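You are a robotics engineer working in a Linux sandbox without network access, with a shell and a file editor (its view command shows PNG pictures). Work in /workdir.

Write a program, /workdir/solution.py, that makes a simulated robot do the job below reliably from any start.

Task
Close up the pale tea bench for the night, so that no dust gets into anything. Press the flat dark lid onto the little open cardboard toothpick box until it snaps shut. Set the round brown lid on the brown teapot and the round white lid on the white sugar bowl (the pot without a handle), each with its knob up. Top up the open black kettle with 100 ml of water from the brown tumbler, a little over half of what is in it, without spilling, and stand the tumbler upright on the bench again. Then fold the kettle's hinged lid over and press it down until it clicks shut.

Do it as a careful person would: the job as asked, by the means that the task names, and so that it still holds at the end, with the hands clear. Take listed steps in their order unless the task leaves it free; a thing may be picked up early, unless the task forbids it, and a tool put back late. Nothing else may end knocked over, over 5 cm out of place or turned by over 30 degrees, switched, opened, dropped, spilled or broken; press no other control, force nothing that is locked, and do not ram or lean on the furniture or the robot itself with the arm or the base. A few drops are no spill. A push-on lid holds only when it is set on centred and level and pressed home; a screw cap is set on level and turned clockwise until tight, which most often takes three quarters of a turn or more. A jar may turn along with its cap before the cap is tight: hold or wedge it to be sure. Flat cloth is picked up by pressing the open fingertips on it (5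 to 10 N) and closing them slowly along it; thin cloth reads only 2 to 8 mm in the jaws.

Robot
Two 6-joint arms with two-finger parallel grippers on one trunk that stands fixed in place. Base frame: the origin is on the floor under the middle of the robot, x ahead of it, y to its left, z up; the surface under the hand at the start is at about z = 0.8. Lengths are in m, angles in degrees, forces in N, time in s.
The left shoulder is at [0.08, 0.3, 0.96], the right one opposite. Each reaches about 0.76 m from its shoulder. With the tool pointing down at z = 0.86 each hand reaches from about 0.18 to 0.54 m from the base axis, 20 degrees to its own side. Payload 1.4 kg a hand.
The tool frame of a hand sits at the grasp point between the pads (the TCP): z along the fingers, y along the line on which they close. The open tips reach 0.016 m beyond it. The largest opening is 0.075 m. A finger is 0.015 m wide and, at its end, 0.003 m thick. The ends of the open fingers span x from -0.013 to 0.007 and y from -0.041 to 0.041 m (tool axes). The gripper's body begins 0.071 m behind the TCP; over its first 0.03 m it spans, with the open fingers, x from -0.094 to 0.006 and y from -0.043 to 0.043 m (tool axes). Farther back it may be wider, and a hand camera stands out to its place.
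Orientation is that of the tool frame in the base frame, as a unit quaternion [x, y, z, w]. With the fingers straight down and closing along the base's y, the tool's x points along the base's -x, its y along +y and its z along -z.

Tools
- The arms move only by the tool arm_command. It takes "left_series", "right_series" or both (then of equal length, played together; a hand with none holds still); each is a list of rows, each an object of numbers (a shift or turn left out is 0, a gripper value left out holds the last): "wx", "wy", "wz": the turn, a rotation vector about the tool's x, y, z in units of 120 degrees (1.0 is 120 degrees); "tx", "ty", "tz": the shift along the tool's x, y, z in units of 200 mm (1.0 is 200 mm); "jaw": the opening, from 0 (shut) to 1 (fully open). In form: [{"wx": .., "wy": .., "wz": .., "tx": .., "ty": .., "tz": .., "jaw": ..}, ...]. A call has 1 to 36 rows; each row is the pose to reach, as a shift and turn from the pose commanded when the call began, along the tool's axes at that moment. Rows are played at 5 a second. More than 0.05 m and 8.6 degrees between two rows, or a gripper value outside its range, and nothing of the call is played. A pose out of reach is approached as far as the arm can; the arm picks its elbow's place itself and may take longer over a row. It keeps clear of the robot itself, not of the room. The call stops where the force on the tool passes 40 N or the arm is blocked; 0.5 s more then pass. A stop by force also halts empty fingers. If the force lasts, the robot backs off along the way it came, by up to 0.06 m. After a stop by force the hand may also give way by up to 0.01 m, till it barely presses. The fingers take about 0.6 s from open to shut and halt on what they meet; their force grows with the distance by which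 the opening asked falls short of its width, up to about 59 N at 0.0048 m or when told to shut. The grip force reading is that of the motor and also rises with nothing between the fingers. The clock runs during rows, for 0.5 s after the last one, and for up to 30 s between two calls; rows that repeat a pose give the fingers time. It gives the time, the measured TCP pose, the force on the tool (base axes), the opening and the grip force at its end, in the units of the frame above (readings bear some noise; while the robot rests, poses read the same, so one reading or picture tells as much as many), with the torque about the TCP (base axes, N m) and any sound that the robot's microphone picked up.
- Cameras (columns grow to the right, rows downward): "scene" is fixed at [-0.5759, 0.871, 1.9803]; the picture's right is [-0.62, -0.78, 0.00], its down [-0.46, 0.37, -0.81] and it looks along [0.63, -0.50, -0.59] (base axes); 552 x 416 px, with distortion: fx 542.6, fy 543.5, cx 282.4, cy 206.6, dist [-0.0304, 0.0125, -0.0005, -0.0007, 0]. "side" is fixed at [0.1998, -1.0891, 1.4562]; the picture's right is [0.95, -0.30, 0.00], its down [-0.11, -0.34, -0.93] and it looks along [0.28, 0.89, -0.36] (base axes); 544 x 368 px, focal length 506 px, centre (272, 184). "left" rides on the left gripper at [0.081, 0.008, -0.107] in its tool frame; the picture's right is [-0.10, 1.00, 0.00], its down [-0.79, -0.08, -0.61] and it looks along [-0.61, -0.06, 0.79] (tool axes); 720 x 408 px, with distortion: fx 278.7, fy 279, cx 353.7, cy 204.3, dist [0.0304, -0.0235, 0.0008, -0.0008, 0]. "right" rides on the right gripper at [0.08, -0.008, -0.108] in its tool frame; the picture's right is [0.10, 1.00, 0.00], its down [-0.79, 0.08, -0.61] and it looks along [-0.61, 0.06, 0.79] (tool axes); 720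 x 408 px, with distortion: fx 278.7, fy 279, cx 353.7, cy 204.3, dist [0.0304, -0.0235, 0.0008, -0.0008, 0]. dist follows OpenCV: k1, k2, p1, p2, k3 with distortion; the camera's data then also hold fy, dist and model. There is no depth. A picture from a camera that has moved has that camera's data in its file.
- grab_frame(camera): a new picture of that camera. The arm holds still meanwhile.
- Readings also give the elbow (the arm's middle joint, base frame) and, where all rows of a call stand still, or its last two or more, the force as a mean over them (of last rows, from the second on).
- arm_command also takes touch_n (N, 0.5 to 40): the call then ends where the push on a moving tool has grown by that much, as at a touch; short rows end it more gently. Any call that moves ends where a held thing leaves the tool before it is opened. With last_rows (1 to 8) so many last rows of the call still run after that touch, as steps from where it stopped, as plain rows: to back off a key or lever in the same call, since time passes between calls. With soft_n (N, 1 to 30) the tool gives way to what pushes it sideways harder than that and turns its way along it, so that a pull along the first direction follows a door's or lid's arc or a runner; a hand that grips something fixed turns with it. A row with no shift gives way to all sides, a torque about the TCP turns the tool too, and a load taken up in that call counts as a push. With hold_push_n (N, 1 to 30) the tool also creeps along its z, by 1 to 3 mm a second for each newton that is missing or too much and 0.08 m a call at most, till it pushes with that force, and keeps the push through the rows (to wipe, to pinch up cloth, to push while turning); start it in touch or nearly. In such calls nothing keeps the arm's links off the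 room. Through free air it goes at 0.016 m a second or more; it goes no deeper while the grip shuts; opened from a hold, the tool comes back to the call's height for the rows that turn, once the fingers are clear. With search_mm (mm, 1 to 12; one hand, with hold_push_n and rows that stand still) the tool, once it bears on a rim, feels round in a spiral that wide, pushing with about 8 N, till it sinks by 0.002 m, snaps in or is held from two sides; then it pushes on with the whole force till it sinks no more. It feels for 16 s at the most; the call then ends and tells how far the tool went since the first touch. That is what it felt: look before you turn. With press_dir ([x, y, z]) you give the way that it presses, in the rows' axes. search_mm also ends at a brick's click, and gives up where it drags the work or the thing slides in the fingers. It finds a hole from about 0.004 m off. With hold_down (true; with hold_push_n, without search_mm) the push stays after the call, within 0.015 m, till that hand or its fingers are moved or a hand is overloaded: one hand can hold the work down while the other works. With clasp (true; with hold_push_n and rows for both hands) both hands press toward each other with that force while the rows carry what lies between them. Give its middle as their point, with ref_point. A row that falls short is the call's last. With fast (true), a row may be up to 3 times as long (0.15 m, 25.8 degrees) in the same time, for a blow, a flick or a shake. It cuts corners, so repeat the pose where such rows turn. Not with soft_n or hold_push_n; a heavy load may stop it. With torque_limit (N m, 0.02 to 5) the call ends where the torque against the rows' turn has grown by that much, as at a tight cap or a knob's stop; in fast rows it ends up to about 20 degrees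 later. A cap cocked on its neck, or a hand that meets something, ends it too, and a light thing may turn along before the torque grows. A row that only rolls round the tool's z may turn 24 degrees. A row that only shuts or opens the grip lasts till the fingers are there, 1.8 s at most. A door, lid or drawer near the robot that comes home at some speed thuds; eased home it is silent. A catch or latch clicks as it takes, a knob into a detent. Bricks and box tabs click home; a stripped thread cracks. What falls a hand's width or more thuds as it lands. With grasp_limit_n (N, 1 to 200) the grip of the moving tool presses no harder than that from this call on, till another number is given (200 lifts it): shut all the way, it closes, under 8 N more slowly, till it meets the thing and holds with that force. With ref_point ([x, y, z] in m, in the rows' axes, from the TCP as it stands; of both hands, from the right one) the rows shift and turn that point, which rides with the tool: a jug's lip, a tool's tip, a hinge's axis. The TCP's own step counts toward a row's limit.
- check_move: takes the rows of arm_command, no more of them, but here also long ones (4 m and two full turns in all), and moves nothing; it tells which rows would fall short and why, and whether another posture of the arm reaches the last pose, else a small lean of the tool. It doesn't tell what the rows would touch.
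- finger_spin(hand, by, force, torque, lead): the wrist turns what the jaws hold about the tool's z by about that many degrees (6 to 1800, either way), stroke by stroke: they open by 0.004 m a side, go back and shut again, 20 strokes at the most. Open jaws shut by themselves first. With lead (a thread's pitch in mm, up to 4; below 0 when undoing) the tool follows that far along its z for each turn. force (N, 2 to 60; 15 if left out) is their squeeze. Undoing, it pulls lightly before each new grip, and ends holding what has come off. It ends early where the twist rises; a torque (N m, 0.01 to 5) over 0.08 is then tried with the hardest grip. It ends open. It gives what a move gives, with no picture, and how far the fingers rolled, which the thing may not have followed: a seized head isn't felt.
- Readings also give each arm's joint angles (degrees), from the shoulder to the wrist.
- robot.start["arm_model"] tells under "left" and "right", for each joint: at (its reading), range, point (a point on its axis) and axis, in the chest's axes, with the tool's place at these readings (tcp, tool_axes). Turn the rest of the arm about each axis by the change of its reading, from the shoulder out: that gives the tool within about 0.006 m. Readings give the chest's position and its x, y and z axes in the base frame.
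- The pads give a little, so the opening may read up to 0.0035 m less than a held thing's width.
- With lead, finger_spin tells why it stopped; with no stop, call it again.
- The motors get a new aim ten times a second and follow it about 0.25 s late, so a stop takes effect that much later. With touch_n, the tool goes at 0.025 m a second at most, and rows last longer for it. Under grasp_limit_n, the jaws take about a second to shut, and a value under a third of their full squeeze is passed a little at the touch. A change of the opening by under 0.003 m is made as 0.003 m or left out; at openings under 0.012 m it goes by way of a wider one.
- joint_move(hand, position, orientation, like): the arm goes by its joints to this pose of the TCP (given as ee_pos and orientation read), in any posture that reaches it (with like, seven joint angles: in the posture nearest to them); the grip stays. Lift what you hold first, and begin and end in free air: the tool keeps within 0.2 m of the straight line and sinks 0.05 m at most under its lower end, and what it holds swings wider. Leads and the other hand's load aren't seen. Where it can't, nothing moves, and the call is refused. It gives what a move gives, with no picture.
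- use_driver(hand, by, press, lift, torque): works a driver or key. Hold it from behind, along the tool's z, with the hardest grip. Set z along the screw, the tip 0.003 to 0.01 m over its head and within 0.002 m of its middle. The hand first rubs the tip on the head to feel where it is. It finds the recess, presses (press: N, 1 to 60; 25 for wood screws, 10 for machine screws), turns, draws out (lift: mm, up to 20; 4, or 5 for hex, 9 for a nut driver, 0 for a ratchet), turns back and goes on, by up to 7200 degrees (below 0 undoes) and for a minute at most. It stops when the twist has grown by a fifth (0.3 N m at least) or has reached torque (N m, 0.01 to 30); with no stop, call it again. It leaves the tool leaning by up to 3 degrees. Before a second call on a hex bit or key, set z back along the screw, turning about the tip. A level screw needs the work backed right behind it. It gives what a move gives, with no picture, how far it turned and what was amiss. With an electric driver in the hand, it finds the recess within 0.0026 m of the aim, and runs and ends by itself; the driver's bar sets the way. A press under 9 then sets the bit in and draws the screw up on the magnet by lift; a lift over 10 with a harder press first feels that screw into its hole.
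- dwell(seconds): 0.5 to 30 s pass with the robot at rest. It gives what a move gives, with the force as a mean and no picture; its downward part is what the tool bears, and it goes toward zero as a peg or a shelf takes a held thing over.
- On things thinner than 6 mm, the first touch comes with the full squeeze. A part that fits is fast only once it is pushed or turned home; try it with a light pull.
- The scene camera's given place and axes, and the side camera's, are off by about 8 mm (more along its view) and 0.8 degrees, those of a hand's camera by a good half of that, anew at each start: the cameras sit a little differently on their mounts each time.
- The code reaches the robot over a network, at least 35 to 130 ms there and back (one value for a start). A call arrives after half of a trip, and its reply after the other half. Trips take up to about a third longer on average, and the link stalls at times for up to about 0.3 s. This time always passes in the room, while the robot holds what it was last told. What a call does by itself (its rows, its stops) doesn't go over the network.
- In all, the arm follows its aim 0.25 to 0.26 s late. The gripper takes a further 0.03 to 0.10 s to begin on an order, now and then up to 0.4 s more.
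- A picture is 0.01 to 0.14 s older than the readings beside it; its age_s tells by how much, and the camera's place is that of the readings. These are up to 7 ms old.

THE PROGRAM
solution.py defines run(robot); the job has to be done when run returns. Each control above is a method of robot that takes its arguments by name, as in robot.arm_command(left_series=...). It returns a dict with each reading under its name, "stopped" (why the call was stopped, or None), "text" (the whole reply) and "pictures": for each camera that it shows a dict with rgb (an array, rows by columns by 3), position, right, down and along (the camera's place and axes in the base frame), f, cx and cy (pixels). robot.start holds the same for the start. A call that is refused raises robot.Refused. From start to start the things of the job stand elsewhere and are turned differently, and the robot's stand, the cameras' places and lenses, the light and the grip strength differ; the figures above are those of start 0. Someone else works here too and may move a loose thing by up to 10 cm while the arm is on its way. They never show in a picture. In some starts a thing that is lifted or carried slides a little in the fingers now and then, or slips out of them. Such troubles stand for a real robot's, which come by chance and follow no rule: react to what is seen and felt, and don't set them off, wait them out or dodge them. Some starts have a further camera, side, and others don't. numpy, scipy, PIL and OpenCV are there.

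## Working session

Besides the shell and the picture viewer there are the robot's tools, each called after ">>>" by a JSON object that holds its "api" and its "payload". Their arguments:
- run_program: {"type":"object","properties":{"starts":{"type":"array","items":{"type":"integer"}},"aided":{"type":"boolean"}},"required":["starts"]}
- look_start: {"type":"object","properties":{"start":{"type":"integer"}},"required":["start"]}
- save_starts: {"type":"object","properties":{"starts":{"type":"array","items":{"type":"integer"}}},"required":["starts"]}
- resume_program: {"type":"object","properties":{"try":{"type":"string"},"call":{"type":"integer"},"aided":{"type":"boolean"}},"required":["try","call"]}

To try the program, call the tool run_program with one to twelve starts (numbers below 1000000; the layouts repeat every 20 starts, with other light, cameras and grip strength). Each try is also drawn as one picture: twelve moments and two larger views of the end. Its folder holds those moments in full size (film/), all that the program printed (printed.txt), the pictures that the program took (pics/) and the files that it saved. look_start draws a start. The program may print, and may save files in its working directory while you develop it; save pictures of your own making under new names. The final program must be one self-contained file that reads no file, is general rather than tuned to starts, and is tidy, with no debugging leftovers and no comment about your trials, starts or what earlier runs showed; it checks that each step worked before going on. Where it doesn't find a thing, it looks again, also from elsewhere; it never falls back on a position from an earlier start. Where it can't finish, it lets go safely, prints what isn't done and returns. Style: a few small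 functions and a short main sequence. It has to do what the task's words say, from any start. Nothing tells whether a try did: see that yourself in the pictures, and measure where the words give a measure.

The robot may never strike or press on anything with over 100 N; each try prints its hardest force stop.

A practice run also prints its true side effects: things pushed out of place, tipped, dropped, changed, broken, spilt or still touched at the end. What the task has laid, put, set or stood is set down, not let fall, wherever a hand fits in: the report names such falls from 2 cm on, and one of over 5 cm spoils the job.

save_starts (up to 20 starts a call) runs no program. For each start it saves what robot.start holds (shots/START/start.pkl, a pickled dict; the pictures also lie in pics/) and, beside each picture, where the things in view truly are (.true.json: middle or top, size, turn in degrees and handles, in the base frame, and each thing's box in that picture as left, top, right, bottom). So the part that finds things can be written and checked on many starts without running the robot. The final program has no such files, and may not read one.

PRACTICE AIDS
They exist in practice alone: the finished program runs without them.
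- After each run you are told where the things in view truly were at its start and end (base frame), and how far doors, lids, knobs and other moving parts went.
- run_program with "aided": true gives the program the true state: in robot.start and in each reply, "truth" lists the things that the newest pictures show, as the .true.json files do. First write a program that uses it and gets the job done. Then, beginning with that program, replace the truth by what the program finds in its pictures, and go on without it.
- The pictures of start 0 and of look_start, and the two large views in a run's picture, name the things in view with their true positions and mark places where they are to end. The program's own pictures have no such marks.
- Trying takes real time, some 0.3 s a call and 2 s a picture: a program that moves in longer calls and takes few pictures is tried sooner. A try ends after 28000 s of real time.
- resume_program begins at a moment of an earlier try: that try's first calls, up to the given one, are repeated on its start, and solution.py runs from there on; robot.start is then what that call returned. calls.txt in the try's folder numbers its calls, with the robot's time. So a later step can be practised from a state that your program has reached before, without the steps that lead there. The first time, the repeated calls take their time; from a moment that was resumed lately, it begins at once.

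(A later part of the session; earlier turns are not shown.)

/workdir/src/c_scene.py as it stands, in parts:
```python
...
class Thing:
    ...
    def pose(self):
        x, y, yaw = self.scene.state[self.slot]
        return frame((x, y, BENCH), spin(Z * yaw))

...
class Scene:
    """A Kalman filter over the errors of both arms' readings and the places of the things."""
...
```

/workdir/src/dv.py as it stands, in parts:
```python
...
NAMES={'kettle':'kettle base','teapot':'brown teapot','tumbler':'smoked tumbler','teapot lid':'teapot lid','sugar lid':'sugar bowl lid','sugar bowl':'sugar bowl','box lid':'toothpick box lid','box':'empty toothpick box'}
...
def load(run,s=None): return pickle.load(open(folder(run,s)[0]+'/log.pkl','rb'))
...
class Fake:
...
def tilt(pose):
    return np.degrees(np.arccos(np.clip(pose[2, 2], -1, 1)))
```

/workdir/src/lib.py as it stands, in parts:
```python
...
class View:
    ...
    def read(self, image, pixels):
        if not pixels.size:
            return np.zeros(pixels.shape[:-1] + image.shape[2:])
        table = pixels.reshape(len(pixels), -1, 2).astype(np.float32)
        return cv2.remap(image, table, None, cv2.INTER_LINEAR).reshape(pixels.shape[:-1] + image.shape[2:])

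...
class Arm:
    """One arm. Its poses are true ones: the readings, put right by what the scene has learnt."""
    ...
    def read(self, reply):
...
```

```bash
cd /workdir/src; export OMP_NUM_THREADS=1; cat > t89.py <<'E'
"pour: estimated vs true tilt through the whole carry"
from dv import *
for spec in sys.argv[1:]:
    run,s=spec.split(':')
    L=load(run,s); r=Fake(L[0][2]); sc=Scene(); arms=[Arm(r,sc,x) for x in('left','right')]; a=arms[0]; n=0; T={}; o=[]; held=None; up=[]; last=None
    for name,kw,q in L[1:]:
        if name=='mark':
            sc.state=q['state'].copy(); held=q['held'] if q['thing']=='tumbler' else None; a.lash=q['lash'][0]
            if held is not None: o.append('|')
            continue
        n+=1
        for t in q.get('truth',[]) or []: T[t['name']]=t
        if 'left_ee_pos' in q: a.read(q)
        if name=='arm_command' and held is not None:
            o.append('%.1f/%g'%(tilt(a.pose@held),T[NAMES['tumbler']]['tilt']))
    print(spec,*o)
print(T[NAMES['tumbler']])
E
python3 t89.py 62:52 62:40 61:48 64:74 61:40; grep -n "tumbler\|check_hold\|check_rim\|lower\|pour\|measure" ../runs/062_start52/notes.txt | tail -32 | cut -c1-140
```

```text
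62:52 | 0.1/1 | 33.7/34 42.2/41 47.6/45 | 68.3/66 | 71.2/69 | 72.9/71 73.5/71 74.2/72 74.8/73 74.6/72 74.4/72 42.4/40 9.3/12 0.3/5 0.2/5 | 0.5/5 0.2/6 0.1/5 0.1/5 0.2/5 0.3/5 0.3/5 0.8/6 0.6/6 1.3/7 1.3/7 1.1/6 1.1/6 1.1/0 1.1/0 | 0.4/1 | 34.3/34 41.8/42 47.8/48 | 69.3/69 | 71.6/71 | 73.1/73 74.2/74 75.0/75 75.0/75 75.2/75 75.4/75 42.3/42 9.5/9 0.6/1 0.1/0 | 0.3/0 0.1/0 0.1/0 0.1/0 0.1/0 0.1/0 0.3/1 0.1/0 0.7/1 0.7/0 0.2/0
62:40 | 0.9/1 | 36.1/35 42.0/41 47.8/47 | 68.5/67 | 71.0/70 | 72.6/72 73.5/72 73.9/73 74.3/73 74.3/73 74.4/73 42.0/41 7.3/7 1.0/1 0.7/1 | 0.2/0 0.3/1 0.1/0 0.1/0 0.2/0 0.1/1 0.3/1 0.2/1 0.9/1 0.9/1 0.9/1 1.0/1 1.1/0 1.1/0
61:48 | 0.2/0 | 35.6/35 42.1/41 47.6/47 | 68.4/67 | 70.9/70 | 72.3/72 73.1/72 73.8/73 73.8/73 74.5/74 73.8/73 42.0/41 6.9/7 0.3/0 0.3/0 | 0.5/0 0.2/0 0.3/0 0.2/0 0.3/0 0.8/1 0.2/0 0.2/0 0.9/1 1.1/1 1.1/1 1.0/1 1.2/1 1.3/0 1.3/0
64:74 | 0.4/1 | 38.6/38 42.3/41 47.9/47 | 68.6/68 | 70.8/70 | 72.5/72 73.9/73 73.9/73 73.9/73 74.4/74 74.4/74 41.4/41 3.2/3 0.2/0 0.0/0 | 0.0/0 0.2/0 0.3/0 0.0/0 0.1/0 0.3/0 0.0/0 0.9/1 1.1/0 1.1/0 1.0/0 1.1/0 1.1/0 1.1/0
61:40 | 0.4/1 | 35.8/36 42.2/42 47.7/48 | 68.6/69 | 71.4/72 | 72.6/73 73.3/74 74.2/75 74.6/75 74.2/75 74.3/75 42.1/42 7.2/7 0.3/0 0.0/0 | 0.3/0 0.1/0 0.2/0 0.2/0 0.3/0 0.2/0 0.1/0 1.3/1 1.2/1 1.2/1 1.2/1 1.5/1 1.5/0 1.4/0
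{'name': 'smoked tumbler', 'centre': [0.535, 0.331, 0.865], 'size': [0.068, 0.066, 0.13], 'yaw': 90.0, 'tilt': 0, 'foot_top_z': [0.8, 0.93]}
7:53 t90 p13 check_hold True [-0.5 -0.3 -0.4  0.1  0.2 -0.2]
16:92 t163 p18 check_hold True [-0.4  0.1 -0.1 -0.  -0.1  0. ]
17:102 t174 p18 lower -1.7 [ 0.9 -0.5 -1.7 -0.1 -0.4 -0.2] [3.3 0.  8.1]
24:129 t224 p24 check_hold True [-0.5  0.7 -0.2 -0.2 -0.   0.1]
25:138 t234 p24 lower -2.1 [ 1.6  1.  -2.   0.3 -0.4 -0.2] [1.8 1.2 5.2]
28:154 t263 p28 measure_water 180.8
29:159 t274 p29 confirm tumbler True [481.5 382.6]
30:162 t277 p30 confirm tumbler True [482.  382.5]
31:166 t284 p30 close_on left tumbler w64.6 lean70 [ 0.8 -0.1 -0.1 -0.1 -0.3  0.1]
32:172 t292 p32 check_rim [0. 0. 0.]
33:176 t305 p33 check_rim [0. 0. 0.]
34:178 t307 p34 check_rim [0. 0. 0.]
35:180 t308 p35 check_rim [0. 0. 0.]
36:189 t329 p35 pour 50 74.4
37:192 t334 p36 check_hold True [ 0.  -0.5 -0.   0.1  0.  -0.2]
38:204 t345 p36 lower -2.1 [ 5.   0.4 -2.  -0.2 -1.2  0.6] [-1.5  1.5  0.8]
40:219 t369 p40 measure_water 97.4
41:224 t379 p41 confirm tumbler True [488.7 384.4]
42:227 t382 p42 confirm tumbler True [489.8 384.9]
43:233 t391 p42 close_on left tumbler w64.2 lean70 [ 0.4 -0.2 -1.2  0.1  0.4  0. ]
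44:239 t399 p44 check_rim [ 4.7 -0.   1.7]
45:243 t412 p45 check_rim [0. 0. 0.]
46:245 t414 p46 check_rim [0. 0. 0.]
47:247 t416 p47 check_rim [0. 0. 0.]
48:256 t436 p47 pour 50 75.1
49:261 t443 p49 check_hold True [-0.  -0.2  0.1  0.  -0.  -0.1]
50:269 t451 p49 lower -4.0 [ 0.4  0.9 -4.   0.1 -0.   0.1] [ 3.2 -0.1 -1. ]
52:286 t474 p54 measure_water 73.7
```

>>> {"api": "run_program", "payload": {"starts": [62,63,65,67,68,69,70,71,72,73,75,77], "aided": true}}

```text
start 62: the program ran to its end; ended at 745 s after 428 calls; force stops 0; side effects: spilled 7 ml or g; something was spilt; picture: runs/065_start62/film.png
truly, at the start (base frame, m): empty toothpick box middle [0.408, 0.073, 0.81], turned 57.0 degrees; teapot lid middle [0.414, -0.223, 0.816], turned -40.0 degrees; brown teapot middle [0.562, -0.295, 0.847], turned 108.0 degrees; sugar bowl lid middle [0.408, -0.049, 0.818], turned 41.0 degrees; sugar bowl middle [0.702, -0.103, 0.832], turned 149.0 degrees; smoked tumbler middle [0.58, 0.28, 0.865], turned 90.0 degrees; kettle middle [0.64, 0.087, 0.914], turned -90.0 degrees; tea bench top [0.58, -0.15, 0.8], turned 90.0 degrees; kettle lid middle [0.641, 0.065, 1.072], turned to 82.0 degrees (shut 0.0, open 82.0); white guest towel middle [0.474, 0.34, 0.812], its own corners [[0.528, 0.278, 0.803], [0.531, 0.283, 0.809], [0.553, 0.297, 0.807], [0.529, 0.276, 0.819]], 29% lying open; toothpick box lid middle [0.43, 0.18, 0.804], turned 90.0 degrees; blue teacup middle [0.5, -0.55, 0.836], turned -140.0 degrees; kettle switch middle [0.543, 0.063, 0.838], turned to 0.0 degrees (shut 0.0, open 14.0); towel warmer switch middle [0.588, 0.54, 0.834], turned to -7.0 degrees (shut -7.0, open 7.0); kettle base middle [0.64, 0.118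, 0.811], turned -90.0 degrees; tea tray middle [0.54, -0.64, 0.825], turned 90.0 degrees
truly, at the end (base frame, m): empty toothpick box middle [0.408, 0.083, 0.81], turned 57.0 degrees; teapot lid middle [0.564, -0.292, 0.903], turned -25.0 degrees; brown teapot middle [0.562, -0.295, 0.847], turned 108.0 degrees; sugar bowl lid middle [0.703, -0.103, 0.876], turned -25.0 degrees; sugar bowl middle [0.702, -0.103, 0.832], turned 149.0 degrees; smoked tumbler middle [0.583, 0.265, 0.865], turned 89.0 degrees; kettle middle [0.64, 0.086, 0.914], turned -90.0 degrees; tea bench top [0.58, -0.15, 0.8], turned 90.0 degrees; kettle lid middle [0.641, 0.114, 1.015], turned to -0.0 degrees (shut 0.0, open 82.0); white guest towel middle [0.474, 0.34, 0.812], its own corners [[0.528, 0.278, 0.803], [0.531, 0.283, 0.809], [0.553, 0.297, 0.807], [0.529, 0.276, 0.819]], 29% lying open; toothpick box lid middle [0.408, 0.083, 0.817], turned 58.0 degrees; blue teacup middle [0.5, -0.55, 0.836], turned -140.0 degrees; kettle switch middle [0.543, 0.063, 0.838], turned to 0.0 degrees (shut 0.0, open 14.0); towel warmer switch middle [0.588, 0.54, 0.834], turned to -7.0 degrees (shut -7.0, open 7.0)
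truly, parts that move: kettle lid turns from 0 (shut) to 82 (open) degrees: 82 at the start, -0 to 82 on the way, -0 at the end; kettle switch turns from 0 (shut) to 14 (open) degrees: 0 at the start, 0 to 0 on the way, 0 at the end; towel warmer switch turns from -7 (shut) to 7 (open) degrees: -7 at the start, -7 to -7 on the way, -7 at the end; teapot cupboard left door turns from 0 (shut) to 95 (open) degrees: 0 at the start, 0 to 0 on the way, 0 at the end; dial turns from 0 (shut) to 355 (open) degrees: 0 at the start, 0 to 0 on the way, 0 at the end; towel warmer door turns from 0 (shut) to 110 (open) degrees: 0 at the start, 0 to 0 on the way, 0 at the end
Trouble: a pose is out of the right arm's reach
Trouble: a pose is out of the right arm's reach
Trouble: a pose is out of the right arm's reach
Trouble: the left arm was stopped: stopped in row 7 (left hand): the held thing left the tool; the commanded pose is now the measured one
Poured 104 ml into the kettle.
The tea bench is closed up.

start 63: the program ran to its end; ended at 434 s after 237 calls; force stops 0; side effects: none; picture: runs/065_start63/film.png
truly, at the start (base frame, m): empty toothpick box middle [0.47, -0.017, 0.81], turned -122.0 degrees; teapot lid middle [0.482, -0.357, 0.816], turned -21.0 degrees; brown teapot middle [0.671, -0.33, 0.847], turned 21.0 degrees; sugar bowl lid middle [0.475, -0.146, 0.818], turned -66.0 degrees; sugar bowl middle [0.676, -0.146, 0.832], turned -154.0 degrees; smoked tumbler middle [0.63, 0.23, 0.865], turned 90.0 degrees; kettle middle [0.69, 0.037, 0.914], turned -90.0 degrees; tea bench top [0.63, -0.2, 0.8], turned 90.0 degrees; kettle lid middle [0.691, 0.015, 1.072], turned to 82.0 degrees (shut 0.0, open 82.0); white guest towel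 middle [0.524, 0.29, 0.812], its own corners [[0.578, 0.228, 0.803], [0.581, 0.233, 0.809], [0.603, 0.247, 0.807], [0.579, 0.226, 0.819]], 29% lying open; toothpick box lid middle [0.48, 0.13, 0.804], turned 90.0 degrees; blue teacup middle [0.55, -0.6, 0.836], turned -140.0 degrees; kettle switch middle [0.593, 0.013, 0.838], turned to 0.0 degrees (shut 0.0, open 14.0); kettle base middle [0.69, 0.068, 0.811], turned -90.0 degrees; towel chest top drawer middle [0.615, 0.56, 0.646], slid to 0.0 (shut 0.0, open 0.37); towel warmer door middle [0.637, 0.639, 0.999], turned to 0.0 degrees (shut 0.0, open 110.0)
truly, at the end (base frame, m): empty toothpick box middle [0.474, -0.026, 0.81], turned -122.0 degrees; teapot lid middle [0.672, -0.328, 0.903], turned 22.0 degrees; brown teapot middle [0.671, -0.33, 0.847], turned 21.0 degrees; sugar bowl lid middle [0.675, -0.146, 0.876], turned -36.0 degrees; sugar bowl middle [0.676, -0.146, 0.832], turned -154.0 degrees; smoked tumbler middle [0.632, 0.231, 0.865], turned 95.0 degrees; kettle middle [0.69, 0.037, 0.914], turned -90.0 degrees; tea bench top [0.63, -0.2, 0.8], turned 90.0 degrees; kettle lid middle [0.69, 0.065, 1.015], turned to -0.0 degrees (shut 0.0, open 82.0); white guest towel middle [0.524, 0.29, 0.812], its own corners [[0.578, 0.228, 0.803], [0.581, 0.233, 0.809], [0.603, 0.247, 0.807], [0.579, 0.226, 0.819]], 29% lying open; toothpick box lid middle [0.474, -0.026, 0.817], turned 58.0 degrees
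truly, parts that move: kettle lid turns from 0 (shut) to 82 (open) degrees: 82 at the start, -0 to 82 on the way, -0 at the end; kettle switch turns from 0 (shut) to 14 (open) degrees: 0 at the start, 0 to 0 on the way, 0 at the end; towel chest top drawer slides from 0 (shut) to 370 (open) mm: 0 at the start, 0 to 0 on the way, 0 at the end; towel warmer door turns from 0 (shut) to 110 (open) degrees: 0 at the start, 0 to 0 on the way, 0 at the end; towel warmer switch turns from -7 (shut) to 7 (open) degrees: -7 at the start, -7 to -7 on the way, -7 at the end; teapot cupboard left door turns from 0 (shut) to 95 (open) degrees: 0 at the start, 0 to 0 on the way, 0 at the end; dial turns from 0 (shut) to 355 (open) degrees: 0 at the start, 0 to 0 on the way, 0 at the end
Poured 98 ml into the kettle.
The tea bench is closed up.

start 65: the program ran to its end; ended at 403 s after 237 calls; force stops 0; side effects: none; picture: runs/065_start65/film.png
truly, at the start (base frame, m): empty toothpick box middle [0.421, 0.052, 0.81], turned 134.0 degrees; teapot lid middle [0.4, -0.205, 0.816], turned -101.0 degrees; brown teapot middle [0.587, -0.277, 0.847], turned -155.0 degrees; sugar bowl lid middle [0.416, -0.056, 0.818], turned -46.0 degrees; sugar bowl middle [0.58, -0.07, 0.832], turned 90.0 degrees; smoked tumbler middle [0.58, 0.28, 0.865], turned 90.0 degrees; kettle middle [0.64, 0.087, 0.914], turned -90.0 degrees; kettle lid middle [0.641, 0.065, 1.072], turned to 82.0 degrees (shut 0.0, open 82.0); white guest towel middle [0.474, 0.34, 0.812], its own corners [[0.528, 0.278, 0.803], [0.531, 0.283, 0.809], [0.553, 0.297, 0.807], [0.529, 0.276, 0.819]], 29% lying open; toothpick box lid middle [0.43, 0.18, 0.804], turned 90.0 degrees; blue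 teacup middle [0.5, -0.55, 0.836], turned -140.0 degrees; kettle switch middle [0.543, 0.063, 0.838], turned to 0.0 degrees (shut 0.0, open 14.0); towel warmer switch middle [0.588, 0.54, 0.834], turned to -7.0 degrees (shut -7.0, open 7.0); kettle base middle [0.64, 0.118, 0.811], turned -90.0 degrees; tea tray middle [0.54, -0.64, 0.825], turned 90.0 degrees; teaspoon middle [0.61, -0.65, 0.816], turned 95.0 degrees
truly, at the end (base frame, m): empty toothpick box middle [0.431, 0.051, 0.81], turned 133.0 degrees; teapot lid middle [0.586, -0.278, 0.903], turned -71.0 degrees; brown teapot middle [0.587, -0.277, 0.847], turned -155.0 degrees; sugar bowl lid middle [0.581, -0.07, 0.876], turned -75.0 degrees; sugar bowl middle [0.581, -0.07, 0.832], turned 90.0 degrees; smoked tumbler middle [0.584, 0.28, 0.865], turned 90.0 degrees; kettle middle [0.64, 0.087, 0.914], turned -90.0 degrees; tea bench top [0.58, -0.15, 0.8], turned 90.0 degrees; kettle lid middle [0.64, 0.115, 1.015], turned to -0.0 degrees (shut 0.0, open 82.0); white guest towel middle [0.474, 0.34, 0.812], its own corners [[0.528, 0.278, 0.803], [0.531, 0.283, 0.809], [0.553, 0.297, 0.807], [0.529, 0.276, 0.819]], 29% lying open; toothpick box lid middle [0.431, 0.051, 0.817], turned 133.0 degrees; blue teacup middle [0.5, -0.55, 0.836], turned -140.0 degrees; kettle switch middle [0.543, 0.062, 0.838], turned to 0.0 degrees (shut 0.0, open 14.0)
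truly, parts that move: kettle lid turns from 0 (shut) to 82 (open) degrees: 82 at the start, -0 to 82 on the way, -0 at the end; kettle switch turns from 0 (shut) to 14 (open) degrees: 0 at the start, 0 to 0 on the way, 0 at the end; towel warmer switch turns from -7 (shut) to 7 (open) degrees: -7 at the start, -7 to -7 on the way, -7 at the end; dial turns from 0 (shut) to 355 (open) degrees: 0 at the start, 0 to 0 on the way, 0 at the end; teapot cupboard left door turns from 0 (shut) to 95 (open) degrees: 0 at the start, 0 to 0 on the way, 0 at the end
Poured 100 ml into the kettle.
The tea bench is closed up.

start 67: the program ran to its end; ended at 432 s after 242 calls; force stops 0; side effects: none; picture: runs/065_start67/film.png
truly, at the start (base frame, m): empty toothpick box middle [0.355, 0.043, 0.81], turned -153.0 degrees; teapot lid middle [0.35, -0.208, 0.816], turned 177.0 degrees; brown teapot middle [0.536, -0.255, 0.847], turned -38.0 degrees; sugar bowl lid middle [0.341, -0.078, 0.818], turned 84.0 degrees; sugar bowl middle [0.53, -0.07, 0.832], turned 90.0 degrees; smoked tumbler middle [0.53, 0.28, 0.865], turned 90.0 degrees; kettle middle [0.59, 0.087, 0.914], turned -90.0 degrees; tea bench top [0.53, -0.15, 0.8], turned 90.0 degrees; kettle lid middle [0.591, 0.065, 1.072], turned to 82.0 degrees (shut 0.0, open 82.0); white guest towel middle [0.424, 0.34, 0.812], its own corners [[0.478, 0.278, 0.803], [0.481, 0.283, 0.809], [0.503, 0.297, 0.807], [0.479, 0.276, 0.819]], 29% lying open; toothpick box lid middle [0.38, 0.18, 0.804], turned 90.0 degrees; blue teacup middle [0.45, -0.55, 0.836], turned -140.0 degrees; kettle switch middle [0.493, 0.063, 0.838], turned to 0.0 degrees (shut 0.0, open 14.0); kettle base middle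 [0.59, 0.118, 0.811], turned -90.0 degrees; towel warmer switch middle [0.538, 0.54, 0.834], turned to -7.0 degrees (shut -7.0, open 7.0); tea tray middle [0.49, -0.64, 0.825], turned 90.0 degrees
truly, at the end (base frame, m): empty toothpick box middle [0.36, 0.05, 0.81], turned -154.0 degrees; teapot lid middle [0.54, -0.256, 0.903], turned 87.0 degrees; brown teapot middle [0.536, -0.255, 0.847], turned -38.0 degrees; sugar bowl lid middle [0.53, -0.07, 0.876], turned 40.0 degrees; sugar bowl middle [0.53, -0.07, 0.832], turned 90.0 degrees; smoked tumbler middle [0.532, 0.279, 0.865], turned 86.0 degrees; kettle middle [0.59, 0.086, 0.914], turned -90.0 degrees; tea bench top [0.53, -0.15, 0.8], turned 90.0 degrees; kettle lid middle [0.591, 0.114, 1.015], turned to -0.0 degrees (shut 0.0, open 82.0); white guest towel middle [0.424, 0.34, 0.812], its own corners [[0.478, 0.278, 0.803], [0.481, 0.283, 0.809], [0.503, 0.297, 0.807], [0.479, 0.276, 0.819]], 29% lying open; toothpick box lid middle [0.36, 0.05, 0.817], turned 27.0 degrees; blue teacup middle [0.45, -0.55, 0.836], turned -140.0 degrees; kettle switch middle [0.493, 0.062, 0.838], turned to 0.0 degrees (shut 0.0, open 14.0); towel warmer switch middle [0.538, 0.54, 0.834], turned to -7.0 degrees (shut -7.0, open 7.0); kettle base middle [0.59, 0.118, 0.811], turned -90.0 degrees
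truly, parts that move: kettle lid turns from 0 (shut) to 82 (open) degrees: 82 at the start, -0 to 82 on the way, -0 at the end; kettle switch turns from 0 (shut) to 14 (open) degrees: 0 at the start, 0 to 0 on the way, 0 at the end; towel warmer switch turns from -7 (shut) to 7 (open) degrees: -7 at the start, -7 to -7 on the way, -7 at the end; teapot cupboard left door turns from 0 (shut) to 95 (open) degrees: 0 at the start, 0 to 0 on the way, 0 at the end; dial turns from 0 (shut) to 355 (open) degrees: 0 at the start, 0 to 0 on the way, 0 at the end
Poured 101 ml into the kettle.
The tea bench is closed up.

start 68: the program ran to its end; ended at 456 s after 247 calls; force stops 0; side effects: none; picture: runs/065_start68/film.png
truly, at the start (base frame, m): empty toothpick box middle [0.366, 0.134, 0.81], turned 55.0 degrees; teapot lid middle [0.439, -0.142, 0.816], turned 4.0 degrees; brown teapot middle [0.417, -0.281, 0.847], turned 163.0 degrees; sugar bowl lid middle [0.376, 0.024, 0.818], turned 70.0 degrees; sugar bowl middle [0.617, -0.053, 0.832], turned 69.0 degrees; smoked tumbler middle [0.48, 0.33, 0.865], turned 90.0 degrees; kettle middle [0.54, 0.137, 0.914], turned -90.0 degrees; tea bench top [0.48, -0.1, 0.8], turned 90.0 degrees; kettle lid middle [0.541, 0.115, 1.072], turned to 82.0 degrees (shut 0.0, open 82.0); toothpick box lid middle [0.33, 0.23, 0.804], turned 90.0 degrees; white guest towel middle [0.374, 0.39, 0.812], its own corners [[0.428, 0.328, 0.803], [0.431, 0.333, 0.809], [0.453, 0.347, 0.807], [0.429, 0.326, 0.819]], 29% lying open; blue teacup middle [0.4, -0.5, 0.836], turned -140.0 degrees; kettle switch middle [0.443, 0.113, 0.838], turned to 0.0 degrees (shut 0.0, open 14.0); kettle base middle [0.54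, 0.168, 0.811], turned -90.0 degrees; tea tray middle [0.44, -0.59, 0.825], turned 90.0 degrees; towel warmer switch middle [0.488, 0.59, 0.834], turned to -7.0 degrees (shut -7.0, open 7.0)
truly, at the end (base frame, m): empty toothpick box middle [0.372, 0.138, 0.81], turned 55.0 degrees; teapot lid middle [0.414, -0.28, 0.903], turned -130.0 degrees; brown teapot middle [0.417, -0.281, 0.847], turned 163.0 degrees; sugar bowl lid middle [0.618, -0.052, 0.876], turned 41.0 degrees; sugar bowl middle [0.617, -0.053, 0.832], turned 69.0 degrees; smoked tumbler middle [0.484, 0.33, 0.865], turned 90.0 degrees; kettle middle [0.54, 0.137, 0.914], turned -90.0 degrees; tea bench top [0.48, -0.1, 0.8], turned 90.0 degrees; kettle lid middle [0.541, 0.165, 1.015], turned to -0.0 degrees (shut 0.0, open 82.0); white guest towel middle [0.374, 0.39, 0.812], its own corners [[0.428, 0.328, 0.803], [0.431, 0.333, 0.809], [0.453, 0.347, 0.807], [0.429, 0.326, 0.819]], 29% lying open; toothpick box lid middle [0.372, 0.138, 0.817], turned 55.0 degrees; blue teacup middle [0.4, -0.5, 0.836], turned -140.0 degrees; kettle switch middle [0.444, 0.112, 0.838], turned to 0.0 degrees (shut 0.0, open 14.0); kettle base middle [0.54, 0.168, 0.811], turned -90.0 degrees; tea tray middle [0.44, -0.59, 0.825], turned 90.0 degrees; teaspoon middle [0.51, -0.6, 0.816], turned 95.0 degrees
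truly, parts that move: kettle lid turns from 0 (shut) to 82 (open) degrees: 82 at the start, -0 to 82 on the way, -0 at the end; kettle switch turns from 0 (shut) to 14 (open) degrees: 0 at the start, 0 to 0 on the way, 0 at the end; towel warmer switch turns from -7 (shut) to 7 (open) degrees: -7 at the start, -7 to -7 on the way, -7 at the end; dial turns from 0 (shut) to 355 (open) degrees: 0 at the start, 0 to 0 on the way, 0 at the end
Poured 93 ml into the kettle.
The tea bench is closed up.

start 69: the program ran to its end; ended at 844 s after 457 calls; force stops 0; side effects: smoked tumbler tipped; spilled 179 ml or g; smoked tumbler was dropped, not set down; something was spilt; smoked tumbler was let fall 9 cm into its place; picture: runs/065_start69/film.png
truly, at the start (base frame, m): empty toothpick box middle [0.384, 0.052, 0.81], turned -66.0 degrees; teapot lid middle [0.418, -0.354, 0.816], turned 138.0 degrees; brown teapot middle [0.61, -0.285, 0.847], turned -14.0 degrees; sugar bowl lid middle [0.431, -0.068, 0.818], turned 84.0 degrees; sugar bowl middle [0.579, -0.141, 0.832], turned 6.0 degrees; smoked tumbler middle [0.58, 0.23, 0.865], turned 90.0 degrees; kettle middle [0.64, 0.037, 0.914], turned -90.0 degrees; tea bench top [0.58, -0.2, 0.8], turned 90.0 degrees; kettle lid middle [0.641, 0.015, 1.072], turned to 82.0 degrees (shut 0.0, open 82.0); white guest towel middle [0.474, 0.29, 0.812], its own corners [[0.528, 0.228, 0.803], [0.531, 0.233, 0.809], [0.553, 0.247, 0.807], [0.529, 0.226, 0.819]], 29% lying open; toothpick box lid middle [0.43, 0.13, 0.804], turned 90.0 degrees; towel warmer switch middle [0.588, 0.49, 0.834], turned to -7.0 degrees (shut -7.0, open 7.0); blue teacup middle [0.5, -0.6, 0.836], turned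 -140.0 degrees; kettle switch middle [0.543, 0.013, 0.838], turned to 0.0 degrees (shut 0.0, open 14.0); kettle base middle [0.64, 0.068, 0.811], turned -90.0 degrees; towel chest top drawer middle [0.565, 0.56, 0.646], slid to 0.0 (shut 0.0, open 0.37)
truly, at the end (base frame, m): empty toothpick box middle [0.391, 0.047, 0.81], turned -67.0 degrees; teapot lid middle [0.616, -0.287, 0.903], turned -147.0 degrees; brown teapot middle [0.611, -0.286, 0.847], turned -13.0 degrees; sugar bowl lid middle [0.58, -0.14, 0.876], turned 48.0 degrees; sugar bowl middle [0.579, -0.141, 0.832], turned 6.0 degrees; smoked tumbler middle [0.582, 0.337, 0.831], turned -176.0 degrees; kettle middle [0.64, 0.036, 0.914], turned -90.0 degrees; tea bench top [0.58, -0.2, 0.8], turned 90.0 degrees; kettle lid middle [0.641, 0.064, 1.015], turned to -0.0 degrees (shut 0.0, open 82.0); white guest towel middle [0.474, 0.29, 0.812], its own corners [[0.528, 0.228, 0.803], [0.531, 0.233, 0.809], [0.553, 0.247, 0.807], [0.529, 0.226, 0.819]], 29% lying open; toothpick box lid middle [0.391, 0.047, 0.817], turned 113.0 degrees; towel warmer switch middle [0.588, 0.49, 0.834], turned to -7.0 degrees (shut -7.0, open 7.0); blue teacup middle [0.5, -0.6, 0.836], turned -140.0 degrees; kettle switch middle [0.543, 0.012, 0.838], turned to 0.0 degrees (shut 0.0, open 14.0)
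truly, parts that move: kettle lid turns from 0 (shut) to 82 (open) degrees: 82 at the start, -0 to 82 on the way, -0 at the end; towel warmer switch turns from -7 (shut) to 7 (open) degrees: -7 at the start, -7 to -7 on the way, -7 at the end; kettle switch turns from 0 (shut) to 14 (open) degrees: 0 at the start, 0 to 0 on the way, 0 at the end; towel chest top drawer slides from 0 (shut) to 370 (open) mm: 0 at the start, 0 to 0 on the way, 0 at the end; towel warmer door turns from 0 (shut) to 110 (open) degrees: 0 at the start, 0 to 0 on the way, 0 at the end; teapot cupboard left door turns from 0 (shut) to 95 (open) degrees: 0 at the start, 0 to 0 on the way, 0 at the end; dial turns from 0 (shut) to 355 (open) degrees: 0 at the start, 0 to 0 on the way, 0 at the end
Trouble: the teapot lid isn't where it was
Trouble: the right arm was stopped: stopped in row 3 (right hand): the held thing left the tool; the commanded pose is now the measured one
Trouble: the left arm was stopped: stopped in row 8 (left hand): the held thing left the tool; the commanded pose is now the measured one
Trouble: can't find the tumbler
Trouble: can't find the tumbler
Trouble: can't find the tumbler
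Not done: top up the kettle

start 70: the program ran to its end; ended at 515 s after 303 calls; force stops 0; side effects: none; picture: runs/065_start70/film.png
truly, at the start (base frame, m): empty toothpick box middle [0.519, 0.035, 0.81], turned 163.0 degrees; teapot lid middle [0.462, -0.27, 0.816], turned -160.0 degrees; brown teapot middle [0.65, -0.346, 0.847], turned -168.0 degrees; sugar bowl lid middle [0.471, -0.097, 0.818], turned -84.0 degrees; sugar bowl middle [0.63, -0.12, 0.832], turned 90.0 degrees; smoked tumbler middle [0.63, 0.23, 0.865], turned 90.0 degrees; kettle middle [0.69, 0.037, 0.914], turned -90.0 degrees; tea bench top [0.63, -0.2, 0.8], turned 90.0 degrees; kettle lid middle [0.691, 0.015, 1.072], turned to 82.0 degrees (shut 0.0, open 82.0); white guest towel middle [0.524, 0.29, 0.812], its own corners [[0.578, 0.228, 0.803], [0.581, 0.233, 0.809], [0.603, 0.247, 0.807], [0.579, 0.226, 0.819]], 29% lying open; toothpick box lid middle [0.48, 0.13, 0.804], turned 90.0 degrees; blue teacup middle [0.55, -0.6, 0.836], turned -140.0 degrees; kettle switch middle [0.593, 0.013, 0.838], turned to 0.0 degrees (shut 0.0, open 14.0); kettle base middle [0.69, 0.068, 0.811], turned -90.0 degrees; towel chest top drawer middle [0.615, 0.56, 0.646], slid to 0.0 (shut 0.0, open 0.37); towel warmer door middle [0.637, 0.639, 0.999], turned to 0.0 degrees (shut 0.0, open 110.0)
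truly, at the end (base frame, m): empty toothpick box middle [0.526, 0.028, 0.81], turned 163.0 degrees; teapot lid middle [0.649, -0.346, 0.903], turned 156.0 degrees; brown teapot middle [0.65, -0.346, 0.847], turned -168.0 degrees; sugar bowl lid middle [0.629, -0.12, 0.876], turned -98.0 degrees; sugar bowl middle [0.629, -0.121, 0.832], turned 87.0 degrees; smoked tumbler middle [0.634, 0.229, 0.865], turned 90.0 degrees; kettle middle [0.69, 0.037, 0.914], turned -90.0 degrees; kettle lid middle [0.69, 0.065, 1.015], turned to -0.0 degrees (shut 0.0, open 82.0); white guest towel middle [0.524, 0.29, 0.812], its own corners [[0.578, 0.228, 0.803], [0.581, 0.233, 0.809], [0.603, 0.247, 0.807], [0.579, 0.226, 0.819]], 29% lying open; toothpick box lid middle [0.526, 0.028, 0.817], turned 163.0 degrees
truly, parts that move: kettle lid turns from 0 (shut) to 82 (open) degrees: 82 at the start, -0 to 82 on the way, -0 at the end; kettle switch turns from 0 (shut) to 14 (open) degrees: 0 at the start, 0 to 0 on the way, 0 at the end; towel chest top drawer slides from 0 (shut) to 370 (open) mm: 0 at the start, 0 to 0 on the way, 0 at the end; towel warmer door turns from 0 (shut) to 110 (open) degrees: 0 at the start, 0 to 0 on the way, 0 at the end; towel warmer switch turns from -7 (shut) to 7 (open) degrees: -7 at the start, -7 to -7 on the way, -7 at the end; teapot cupboard left door turns from 0 (shut) to 95 (open) degrees: 0 at the start, 0 to 0 on the way, 0 at the end; dial turns from 0 (shut) to 355 (open) degrees: 0 at the start, 0 to 0 on the way, 0 at the end
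Poured 99 ml into the kettle.
The tea bench is closed up.

start 71: the program ran to its end; ended at 424 s after 235 calls; force stops 0; side effects: none; picture: runs/065_start71/film.png
truly, at the start (base frame, m): empty toothpick box middle [0.394, 0.008, 0.81], turned 34.0 degrees; teapot lid middle [0.472, -0.279, 0.816], turned -177.0 degrees; brown teapot middle [0.602, -0.318, 0.847], turned -84.0 degrees; sugar bowl lid middle [0.417, -0.103, 0.818], turned 153.0 degrees; sugar bowl middle [0.542, -0.137, 0.832], turned -1.0 degrees; smoked tumbler middle [0.53, 0.23, 0.865], turned 90.0 degrees; kettle middle [0.59, 0.037, 0.914], turned -90.0 degrees; tea bench top [0.53, -0.2, 0.8], turned 90.0 degrees; kettle lid middle [0.591, 0.015, 1.072], turned to 82.0 degrees (shut 0.0, open 82.0); white guest towel middle [0.424, 0.29, 0.812], its own corners [[0.478, 0.228, 0.803], [0.481, 0.233, 0.809], [0.503, 0.247, 0.807], [0.479, 0.226, 0.819]], 29% lying open; toothpick box lid middle [0.38, 0.13, 0.804], turned 90.0 degrees; towel warmer switch middle [0.538, 0.49, 0.834], turned to -7.0 degrees (shut -7.0, open 7.0); blue teacup middle [0.45, -0.6, 0.836], turned -140.0 degrees; kettle switch middle [0.493, 0.013, 0.838], turned to 0.0 degrees (shut 0.0, open 14.0); kettle base middle [0.59, 0.068, 0.811], turned -90.0 degrees; towel warmer door middle [0.537, 0.639, 0.999], turned to 0.0 degrees (shut 0.0, open 110.0)
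truly, at the end (base frame, m): empty toothpick box middle [0.402, 0.01, 0.81], turned 34.0 degrees; teapot lid middle [0.603, -0.321, 0.903], turned -146.0 degrees; brown teapot middle [0.602, -0.318, 0.847], turned -84.0 degrees; sugar bowl lid middle [0.543, -0.137, 0.876], turned 137.0 degrees; sugar bowl middle [0.542, -0.137, 0.832], turned -1.0 degrees; smoked tumbler middle [0.533, 0.229, 0.865], turned 91.0 degrees; kettle middle [0.59, 0.036, 0.914], turned -90.0 degrees; tea bench top [0.53, -0.2, 0.8], turned 90.0 degrees; kettle lid middle [0.591, 0.064, 1.015], turned to -0.0 degrees (shut 0.0, open 82.0); white guest towel middle [0.424, 0.29, 0.812], its own corners [[0.478, 0.228, 0.803], [0.481, 0.233, 0.809], [0.503, 0.247, 0.807], [0.479, 0.226, 0.819]], 29% lying open; toothpick box lid middle [0.402, 0.01, 0.817], turned 33.0 degrees; towel warmer switch middle [0.538, 0.49, 0.834], turned to -7.0 degrees (shut -7.0, open 7.0); blue teacup middle [0.45, -0.6, 0.836], turned -140.0 degrees; kettle switch middle [0.494, 0.012, 0.838], turned to 0.0 degrees (shut 0.0, open 14.0); towel warmer door middle [0.537, 0.639, 0.999], turned to 0.0 degrees (shut 0.0, open 110.0)
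truly, parts that move: kettle lid turns from 0 (shut) to 82 (open) degrees: 82 at the start, -0 to 82 on the way, -0 at the end; towel warmer switch turns from -7 (shut) to 7 (open) degrees: -7 at the start, -7 to -7 on the way, -7 at the end; kettle switch turns from 0 (shut) to 14 (open) degrees: 0 at the start, 0 to 0 on the way, 0 at the end; towel warmer door turns from 0 (shut) to 110 (open) degrees: 0 at the start, 0 to 0 on the way, 0 at the end; dial turns from 0 (shut) to 355 (open) degrees: 0 at the start, 0 to 0 on the way, 0 at the end; teapot cupboard left door turns from 0 (shut) to 95 (open) degrees: 0 at the start, 0 to 0 on the way, 0 at the end
Poured 100 ml into the kettle.
The tea bench is closed up.

start 72: the program ran to its end; ended at 401 s after 236 calls; force stops 0; side effects: none; picture: runs/065_start72/film.png
truly, at the start (base frame, m): empty toothpick box middle [0.287, 0.19, 0.81], turned -155.0 degrees; teapot lid middle [0.32, -0.063, 0.816], turned 103.0 degrees; brown teapot middle [0.465, -0.219, 0.847], turned -7.0 degrees; sugar bowl lid middle [0.345, 0.086, 0.818], turned -155.0 degrees; sugar bowl middle [0.48, 0.03, 0.832], turned 90.0 degrees; smoked tumbler middle [0.48, 0.38, 0.865], turned 90.0 degrees; kettle middle [0.54, 0.187, 0.914], turned -90.0 degrees; tea bench top [0.48, -0.05, 0.8], turned 90.0 degrees; kettle lid middle [0.541, 0.165, 1.072], turned to 82.0 degrees (shut 0.0, open 82.0); toothpick box lid middle [0.33, 0.28, 0.804], turned 90.0 degrees; blue teacup middle [0.4, -0.45, 0.836], turned -140.0 degrees; white guest towel middle [0.374, 0.44, 0.812], its own corners [[0.428, 0.378, 0.803], [0.431, 0.383, 0.809], [0.453, 0.397, 0.807], [0.429, 0.376, 0.819]], 29% lying open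; kettle switch middle [0.443, 0.163, 0.838], turned to 0.0 degrees (shut 0.0, open 14.0); tea tray middle [0.44, -0.54, 0.825], turned 90.0 degrees; teaspoon middle [0.51, -0.55, 0.816], turned 95.0 degrees; kettle base middle [0.54, 0.218, 0.811], turned -90.0 degrees
truly, at the end (base frame, m): empty toothpick box middle [0.294, 0.199, 0.81], turned -155.0 degrees; teapot lid middle [0.47, -0.219, 0.903], turned 73.0 degrees; brown teapot middle [0.465, -0.219, 0.847], turned -7.0 degrees; sugar bowl lid middle [0.479, 0.031, 0.876], turned -170.0 degrees; sugar bowl middle [0.48, 0.03, 0.832], turned 90.0 degrees; smoked tumbler middle [0.483, 0.382, 0.865], turned 91.0 degrees; kettle middle [0.539, 0.187, 0.914], turned -90.0 degrees; tea bench top [0.48, -0.05, 0.8], turned 90.0 degrees; kettle lid middle [0.54, 0.215, 1.015], turned to -0.0 degrees (shut 0.0, open 82.0); toothpick box lid middle [0.294, 0.199, 0.817], turned -154.0 degrees; white guest towel middle [0.374, 0.44, 0.812], its own corners [[0.428, 0.378, 0.803], [0.431, 0.383, 0.809], [0.453, 0.397, 0.807], [0.429, 0.376, 0.819]], 29% lying open; blue teacup middle [0.4, -0.45, 0.836], turned -140.0 degrees; kettle switch middle [0.443, 0.163, 0.838], turned to 0.0 degrees (shut 0.0, open 14.0); kettle base middle [0.54, 0.218, 0.811], turned -90.0 degrees; tea tray middle [0.44, -0.54, 0.825], turned 90.0 degrees; teaspoon middle [0.51, -0.55, 0.816], turned 95.0 degrees
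truly, parts that move: kettle lid turns from 0 (shut) to 82 (open) degrees: 82 at the start, -0 to 82 on the way, -0 at the end; kettle switch turns from 0 (shut) to 14 (open) degrees: 0 at the start, 0 to 0 on the way, 0 at the end; towel warmer switch turns from -7 (shut) to 7 (open) degrees: -7 at the start, -7 to -7 on the way, -7 at the end; dial turns from 0 (shut) to 355 (open) degrees: 0 at the start, 0 to 0 on the way, 0 at the end; teapot cupboard left door turns from 0 (shut) to 95 (open) degrees: 0 at the start, 0 to 0 on the way, 0 at the end; towel warmer door turns from 0 (shut) to 110 (open) degrees: 0 at the start, 0 to 0 on the way, 0 at the end
Poured 112 ml into the kettle.
The tea bench is closed up.

start 73: the program ran to its end; ended at 438 s after 240 calls; force stops 0; side effects: none; picture: runs/065_start73/film.png
truly, at the start (base frame, m): empty toothpick box middle [0.388, 0.148, 0.81], turned -158.0 degrees; teapot lid middle [0.429, -0.244, 0.816], turned 164.0 degrees; brown teapot middle [0.667, -0.193, 0.847], turned 83.0 degrees; sugar bowl lid middle [0.467, 0.044, 0.818], turned -150.0 degrees; sugar bowl middle [0.58, -0.02, 0.832], turned 90.0 degrees; smoked tumbler middle [0.58, 0.33, 0.865], turned 90.0 degrees; kettle middle [0.64, 0.137, 0.914], turned -90.0 degrees; tea bench top [0.58, -0.1, 0.8], turned 90.0 degrees; kettle lid middle [0.641, 0.115, 1.072], turned to 82.0 degrees (shut 0.0, open 82.0); toothpick box lid middle [0.43, 0.23, 0.804], turned 90.0 degrees; white guest towel middle [0.474, 0.39, 0.812], its own corners [[0.528, 0.328, 0.803], [0.531, 0.333, 0.809], [0.553, 0.347, 0.807], [0.529, 0.326, 0.819]], 29% lying open; blue teacup middle [0.5, -0.5, 0.836], turned -140.0 degrees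; kettle switch middle [0.543, 0.113, 0.838], turned to 0.0 degrees (shut 0.0, open 14.0); kettle base middle [0.64, 0.168, 0.811], turned -90.0 degrees; tea tray middle [0.54, -0.59, 0.825], turned 90.0 degrees; towel warmer switch middle [0.588, 0.59, 0.834], turned to -7.0 degrees (shut -7.0, open 7.0)
truly, at the end (base frame, m): empty toothpick box middle [0.382, 0.142, 0.81], turned -158.0 degrees; teapot lid middle [0.667, -0.191, 0.903], turned -138.0 degrees; brown teapot middle [0.666, -0.193, 0.847], turned 84.0 degrees; sugar bowl lid middle [0.58, -0.021, 0.876], turned -150.0 degrees; sugar bowl middle [0.58, -0.02, 0.832], turned 90.0 degrees; smoked tumbler middle [0.582, 0.333, 0.865], turned 85.0 degrees; kettle middle [0.639, 0.137, 0.914], turned -90.0 degrees; tea bench top [0.58, -0.1, 0.8], turned 90.0 degrees; kettle lid middle [0.64, 0.165, 1.015], turned to -0.0 degrees (shut 0.0, open 82.0); toothpick box lid middle [0.382, 0.142, 0.817], turned -158.0 degrees; white guest towel middle [0.474, 0.39, 0.812], its own corners [[0.528, 0.328, 0.803], [0.531, 0.333, 0.809], [0.553, 0.347, 0.807], [0.529, 0.326, 0.819]], 29% lying open; blue teacup middle [0.5, -0.5, 0.836], turned -140.0 degrees; kettle switch middle [0.543, 0.113, 0.838], turned to 0.0 degrees (shut 0.0, open 14.0)
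truly, parts that move: kettle lid turns from 0 (shut) to 82 (open) degrees: 82 at the start, -0 to 82 on the way, -0 at the end; kettle switch turns from 0 (shut) to 14 (open) degrees: 0 at the start, 0 to 0 on the way, 0 at the end; towel warmer switch turns from -7 (shut) to 7 (open) degrees: -7 at the start, -7 to -7 on the way, -7 at the end; teapot cupboard left door turns from 0 (shut) to 95 (open) degrees: 0 at the start, 0 to 0 on the way, 0 at the end; dial turns from 0 (shut) to 355 (open) degrees: 0 at the start, 0 to 0 on the way, 0 at the end
Trouble: the teapot lid isn't where it was
Poured 95 ml into the kettle.
The tea bench is closed up.

start 75: the program ran to its end; ended at 476 s after 274 calls; force stops 0; side effects: none; picture: runs/065_start75/film.png
truly, at the start (base frame, m): empty toothpick box middle [0.374, 0.082, 0.81], turned 91.0 degrees; teapot lid middle [0.406, -0.327, 0.816], turned -80.0 degrees; brown teapot middle [0.644, -0.24, 0.847], turned 8.0 degrees; sugar bowl lid middle [0.455, -0.03, 0.818], turned 154.0 degrees; sugar bowl middle [0.609, -0.095, 0.832], turned -110.0 degrees; smoked tumbler middle [0.58, 0.28, 0.865], turned 90.0 degrees; kettle middle [0.64, 0.087, 0.914], turned -90.0 degrees; tea bench top [0.58, -0.15, 0.8], turned 90.0 degrees; kettle lid middle [0.641, 0.065, 1.072], turned to 82.0 degrees (shut 0.0, open 82.0); white guest towel middle [0.474, 0.34, 0.812], its own corners [[0.528, 0.278, 0.803], [0.531, 0.283, 0.809], [0.553, 0.297, 0.807], [0.529, 0.276, 0.819]], 29% lying open; toothpick box lid middle [0.43, 0.18, 0.804], turned 90.0 degrees; blue teacup middle [0.5, -0.55, 0.836], turned -140.0 degrees; kettle switch middle [0.543, 0.063, 0.838], turned to 0.0 degrees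 (shut 0.0, open 14.0); towel warmer switch middle [0.588, 0.54, 0.834], turned to -7.0 degrees (shut -7.0, open 7.0); kettle base middle [0.64, 0.118, 0.811], turned -90.0 degrees; tea tray middle [0.54, -0.64, 0.825], turned 90.0 degrees
truly, at the end (base frame, m): empty toothpick box middle [0.37, 0.075, 0.81], turned 92.0 degrees; teapot lid middle [0.649, -0.239, 0.903], turned -19.0 degrees; brown teapot middle [0.645, -0.241, 0.847], turned 9.0 degrees; sugar bowl lid middle [0.611, -0.094, 0.876], turned 154.0 degrees; sugar bowl middle [0.61, -0.094, 0.832], turned -110.0 degrees; smoked tumbler middle [0.583, 0.281, 0.865], turned 90.0 degrees; kettle middle [0.639, 0.087, 0.914], turned -90.0 degrees; tea bench top [0.58, -0.15, 0.8], turned 90.0 degrees; kettle lid middle [0.64, 0.115, 1.015], turned to -0.0 degrees (shut 0.0, open 82.0); white guest towel middle [0.474, 0.34, 0.812], its own corners [[0.528, 0.278, 0.803], [0.531, 0.283, 0.809], [0.553, 0.297, 0.807], [0.529, 0.276, 0.819]], 29% lying open; toothpick box lid middle [0.37, 0.075, 0.817], turned 91.0 degrees; blue teacup middle [0.5, -0.55, 0.836], turned -140.0 degrees; kettle switch middle [0.543, 0.063, 0.838], turned to 0.0 degrees (shut 0.0, open 14.0)
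truly, parts that move: kettle lid turns from 0 (shut) to 82 (open) degrees: 82 at the start, -0 to 82 on the way, -0 at the end; kettle switch turns from 0 (shut) to 14 (open) degrees: 0 at the start, 0 to 0 on the way, 0 at the end; towel warmer switch turns from -7 (shut) to 7 (open) degrees: -7 at the start, -7 to -7 on the way, -7 at the end; teapot cupboard left door turns from 0 (shut) to 95 (open) degrees: 0 at the start, 0 to 0 on the way, 0 at the end; dial turns from 0 (shut) to 355 (open) degrees: 0 at the start, 0 to 0 on the way, 0 at the end
Poured 102 ml into the kettle.
The tea bench is closed up.

start 77: the program ran to its end; ended at 463 s after 254 calls; force stops 0; side effects: none; picture: runs/065_start77/film.png
truly, at the start (base frame, m): empty toothpick box middle [0.44, 0.13, 0.81], turned 91.0 degrees; teapot lid middle [0.455, -0.242, 0.816], turned 64.0 degrees; brown teapot middle [0.635, -0.225, 0.847], turned -157.0 degrees; sugar bowl lid middle [0.446, -0.023, 0.818], turned -161.0 degrees; sugar bowl middle [0.63, -0.02, 0.832], turned 90.0 degrees; smoked tumbler middle [0.63, 0.33, 0.865], turned 90.0 degrees; kettle middle [0.69, 0.137, 0.914], turned -90.0 degrees; tea bench top [0.63, -0.1, 0.8], turned 90.0 degrees; kettle lid middle [0.691, 0.115, 1.072], turned to 82.0 degrees (shut 0.0, open 82.0); toothpick box lid middle [0.48, 0.23, 0.804], turned 90.0 degrees; white guest towel middle [0.524, 0.39, 0.812], its own corners [[0.578, 0.328, 0.803], [0.581, 0.333, 0.809], [0.603, 0.347, 0.807], [0.579, 0.326, 0.819]], 29% lying open; blue teacup middle [0.55, -0.5, 0.836], turned -140.0 degrees; kettle switch middle [0.593, 0.113, 0.838], turned to 0.0 degrees (shut 0.0, open 14.0); kettle base middle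 [0.69, 0.168, 0.811], turned -90.0 degrees; tea tray middle [0.59, -0.59, 0.825], turned 90.0 degrees; towel warmer switch middle [0.638, 0.59, 0.834], turned to -7.0 degrees (shut -7.0, open 7.0)
truly, at the end (base frame, m): empty toothpick box middle [0.446, 0.138, 0.81], turned 91.0 degrees; teapot lid middle [0.634, -0.225, 0.903], turned 33.0 degrees; brown teapot middle [0.635, -0.225, 0.847], turned -157.0 degrees; sugar bowl lid middle [0.631, -0.019, 0.876], turned -168.0 degrees; sugar bowl middle [0.631, -0.02, 0.832], turned 91.0 degrees; smoked tumbler middle [0.633, 0.329, 0.865], turned 90.0 degrees; kettle middle [0.689, 0.137, 0.914], turned -90.0 degrees; tea bench top [0.63, -0.1, 0.8], turned 90.0 degrees; kettle lid middle [0.69, 0.165, 1.015], turned to -0.0 degrees (shut 0.0, open 82.0); toothpick box lid middle [0.446, 0.138, 0.817], turned 91.0 degrees; white guest towel middle [0.524, 0.39, 0.812], its own corners [[0.578, 0.328, 0.803], [0.581, 0.333, 0.809], [0.603, 0.347, 0.807], [0.579, 0.326, 0.819]], 29% lying open; blue teacup middle [0.55, -0.5, 0.836], turned -140.0 degrees; kettle switch middle [0.593, 0.112, 0.838], turned to 0.0 degrees (shut 0.0, open 14.0)
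truly, parts that move: kettle lid turns from 0 (shut) to 82 (open) degrees: 82 at the start, -0 to 82 on the way, -0 at the end; kettle switch turns from 0 (shut) to 14 (open) degrees: 0 at the start, 0 to 0 on the way, 0 at the end; towel warmer switch turns from -7 (shut) to 7 (open) degrees: -7 at the start, -7 to -7 on the way, -7 at the end; teapot cupboard left door turns from 0 (shut) to 95 (open) degrees: 0 at the start, 0 to 0 on the way, 0 at the end; dial turns from 0 (shut) to 355 (open) degrees: 0 at the start, 0 to 0 on the way, 0 at the end
Poured 99 ml into the kettle.
The tea bench is closed up.
```

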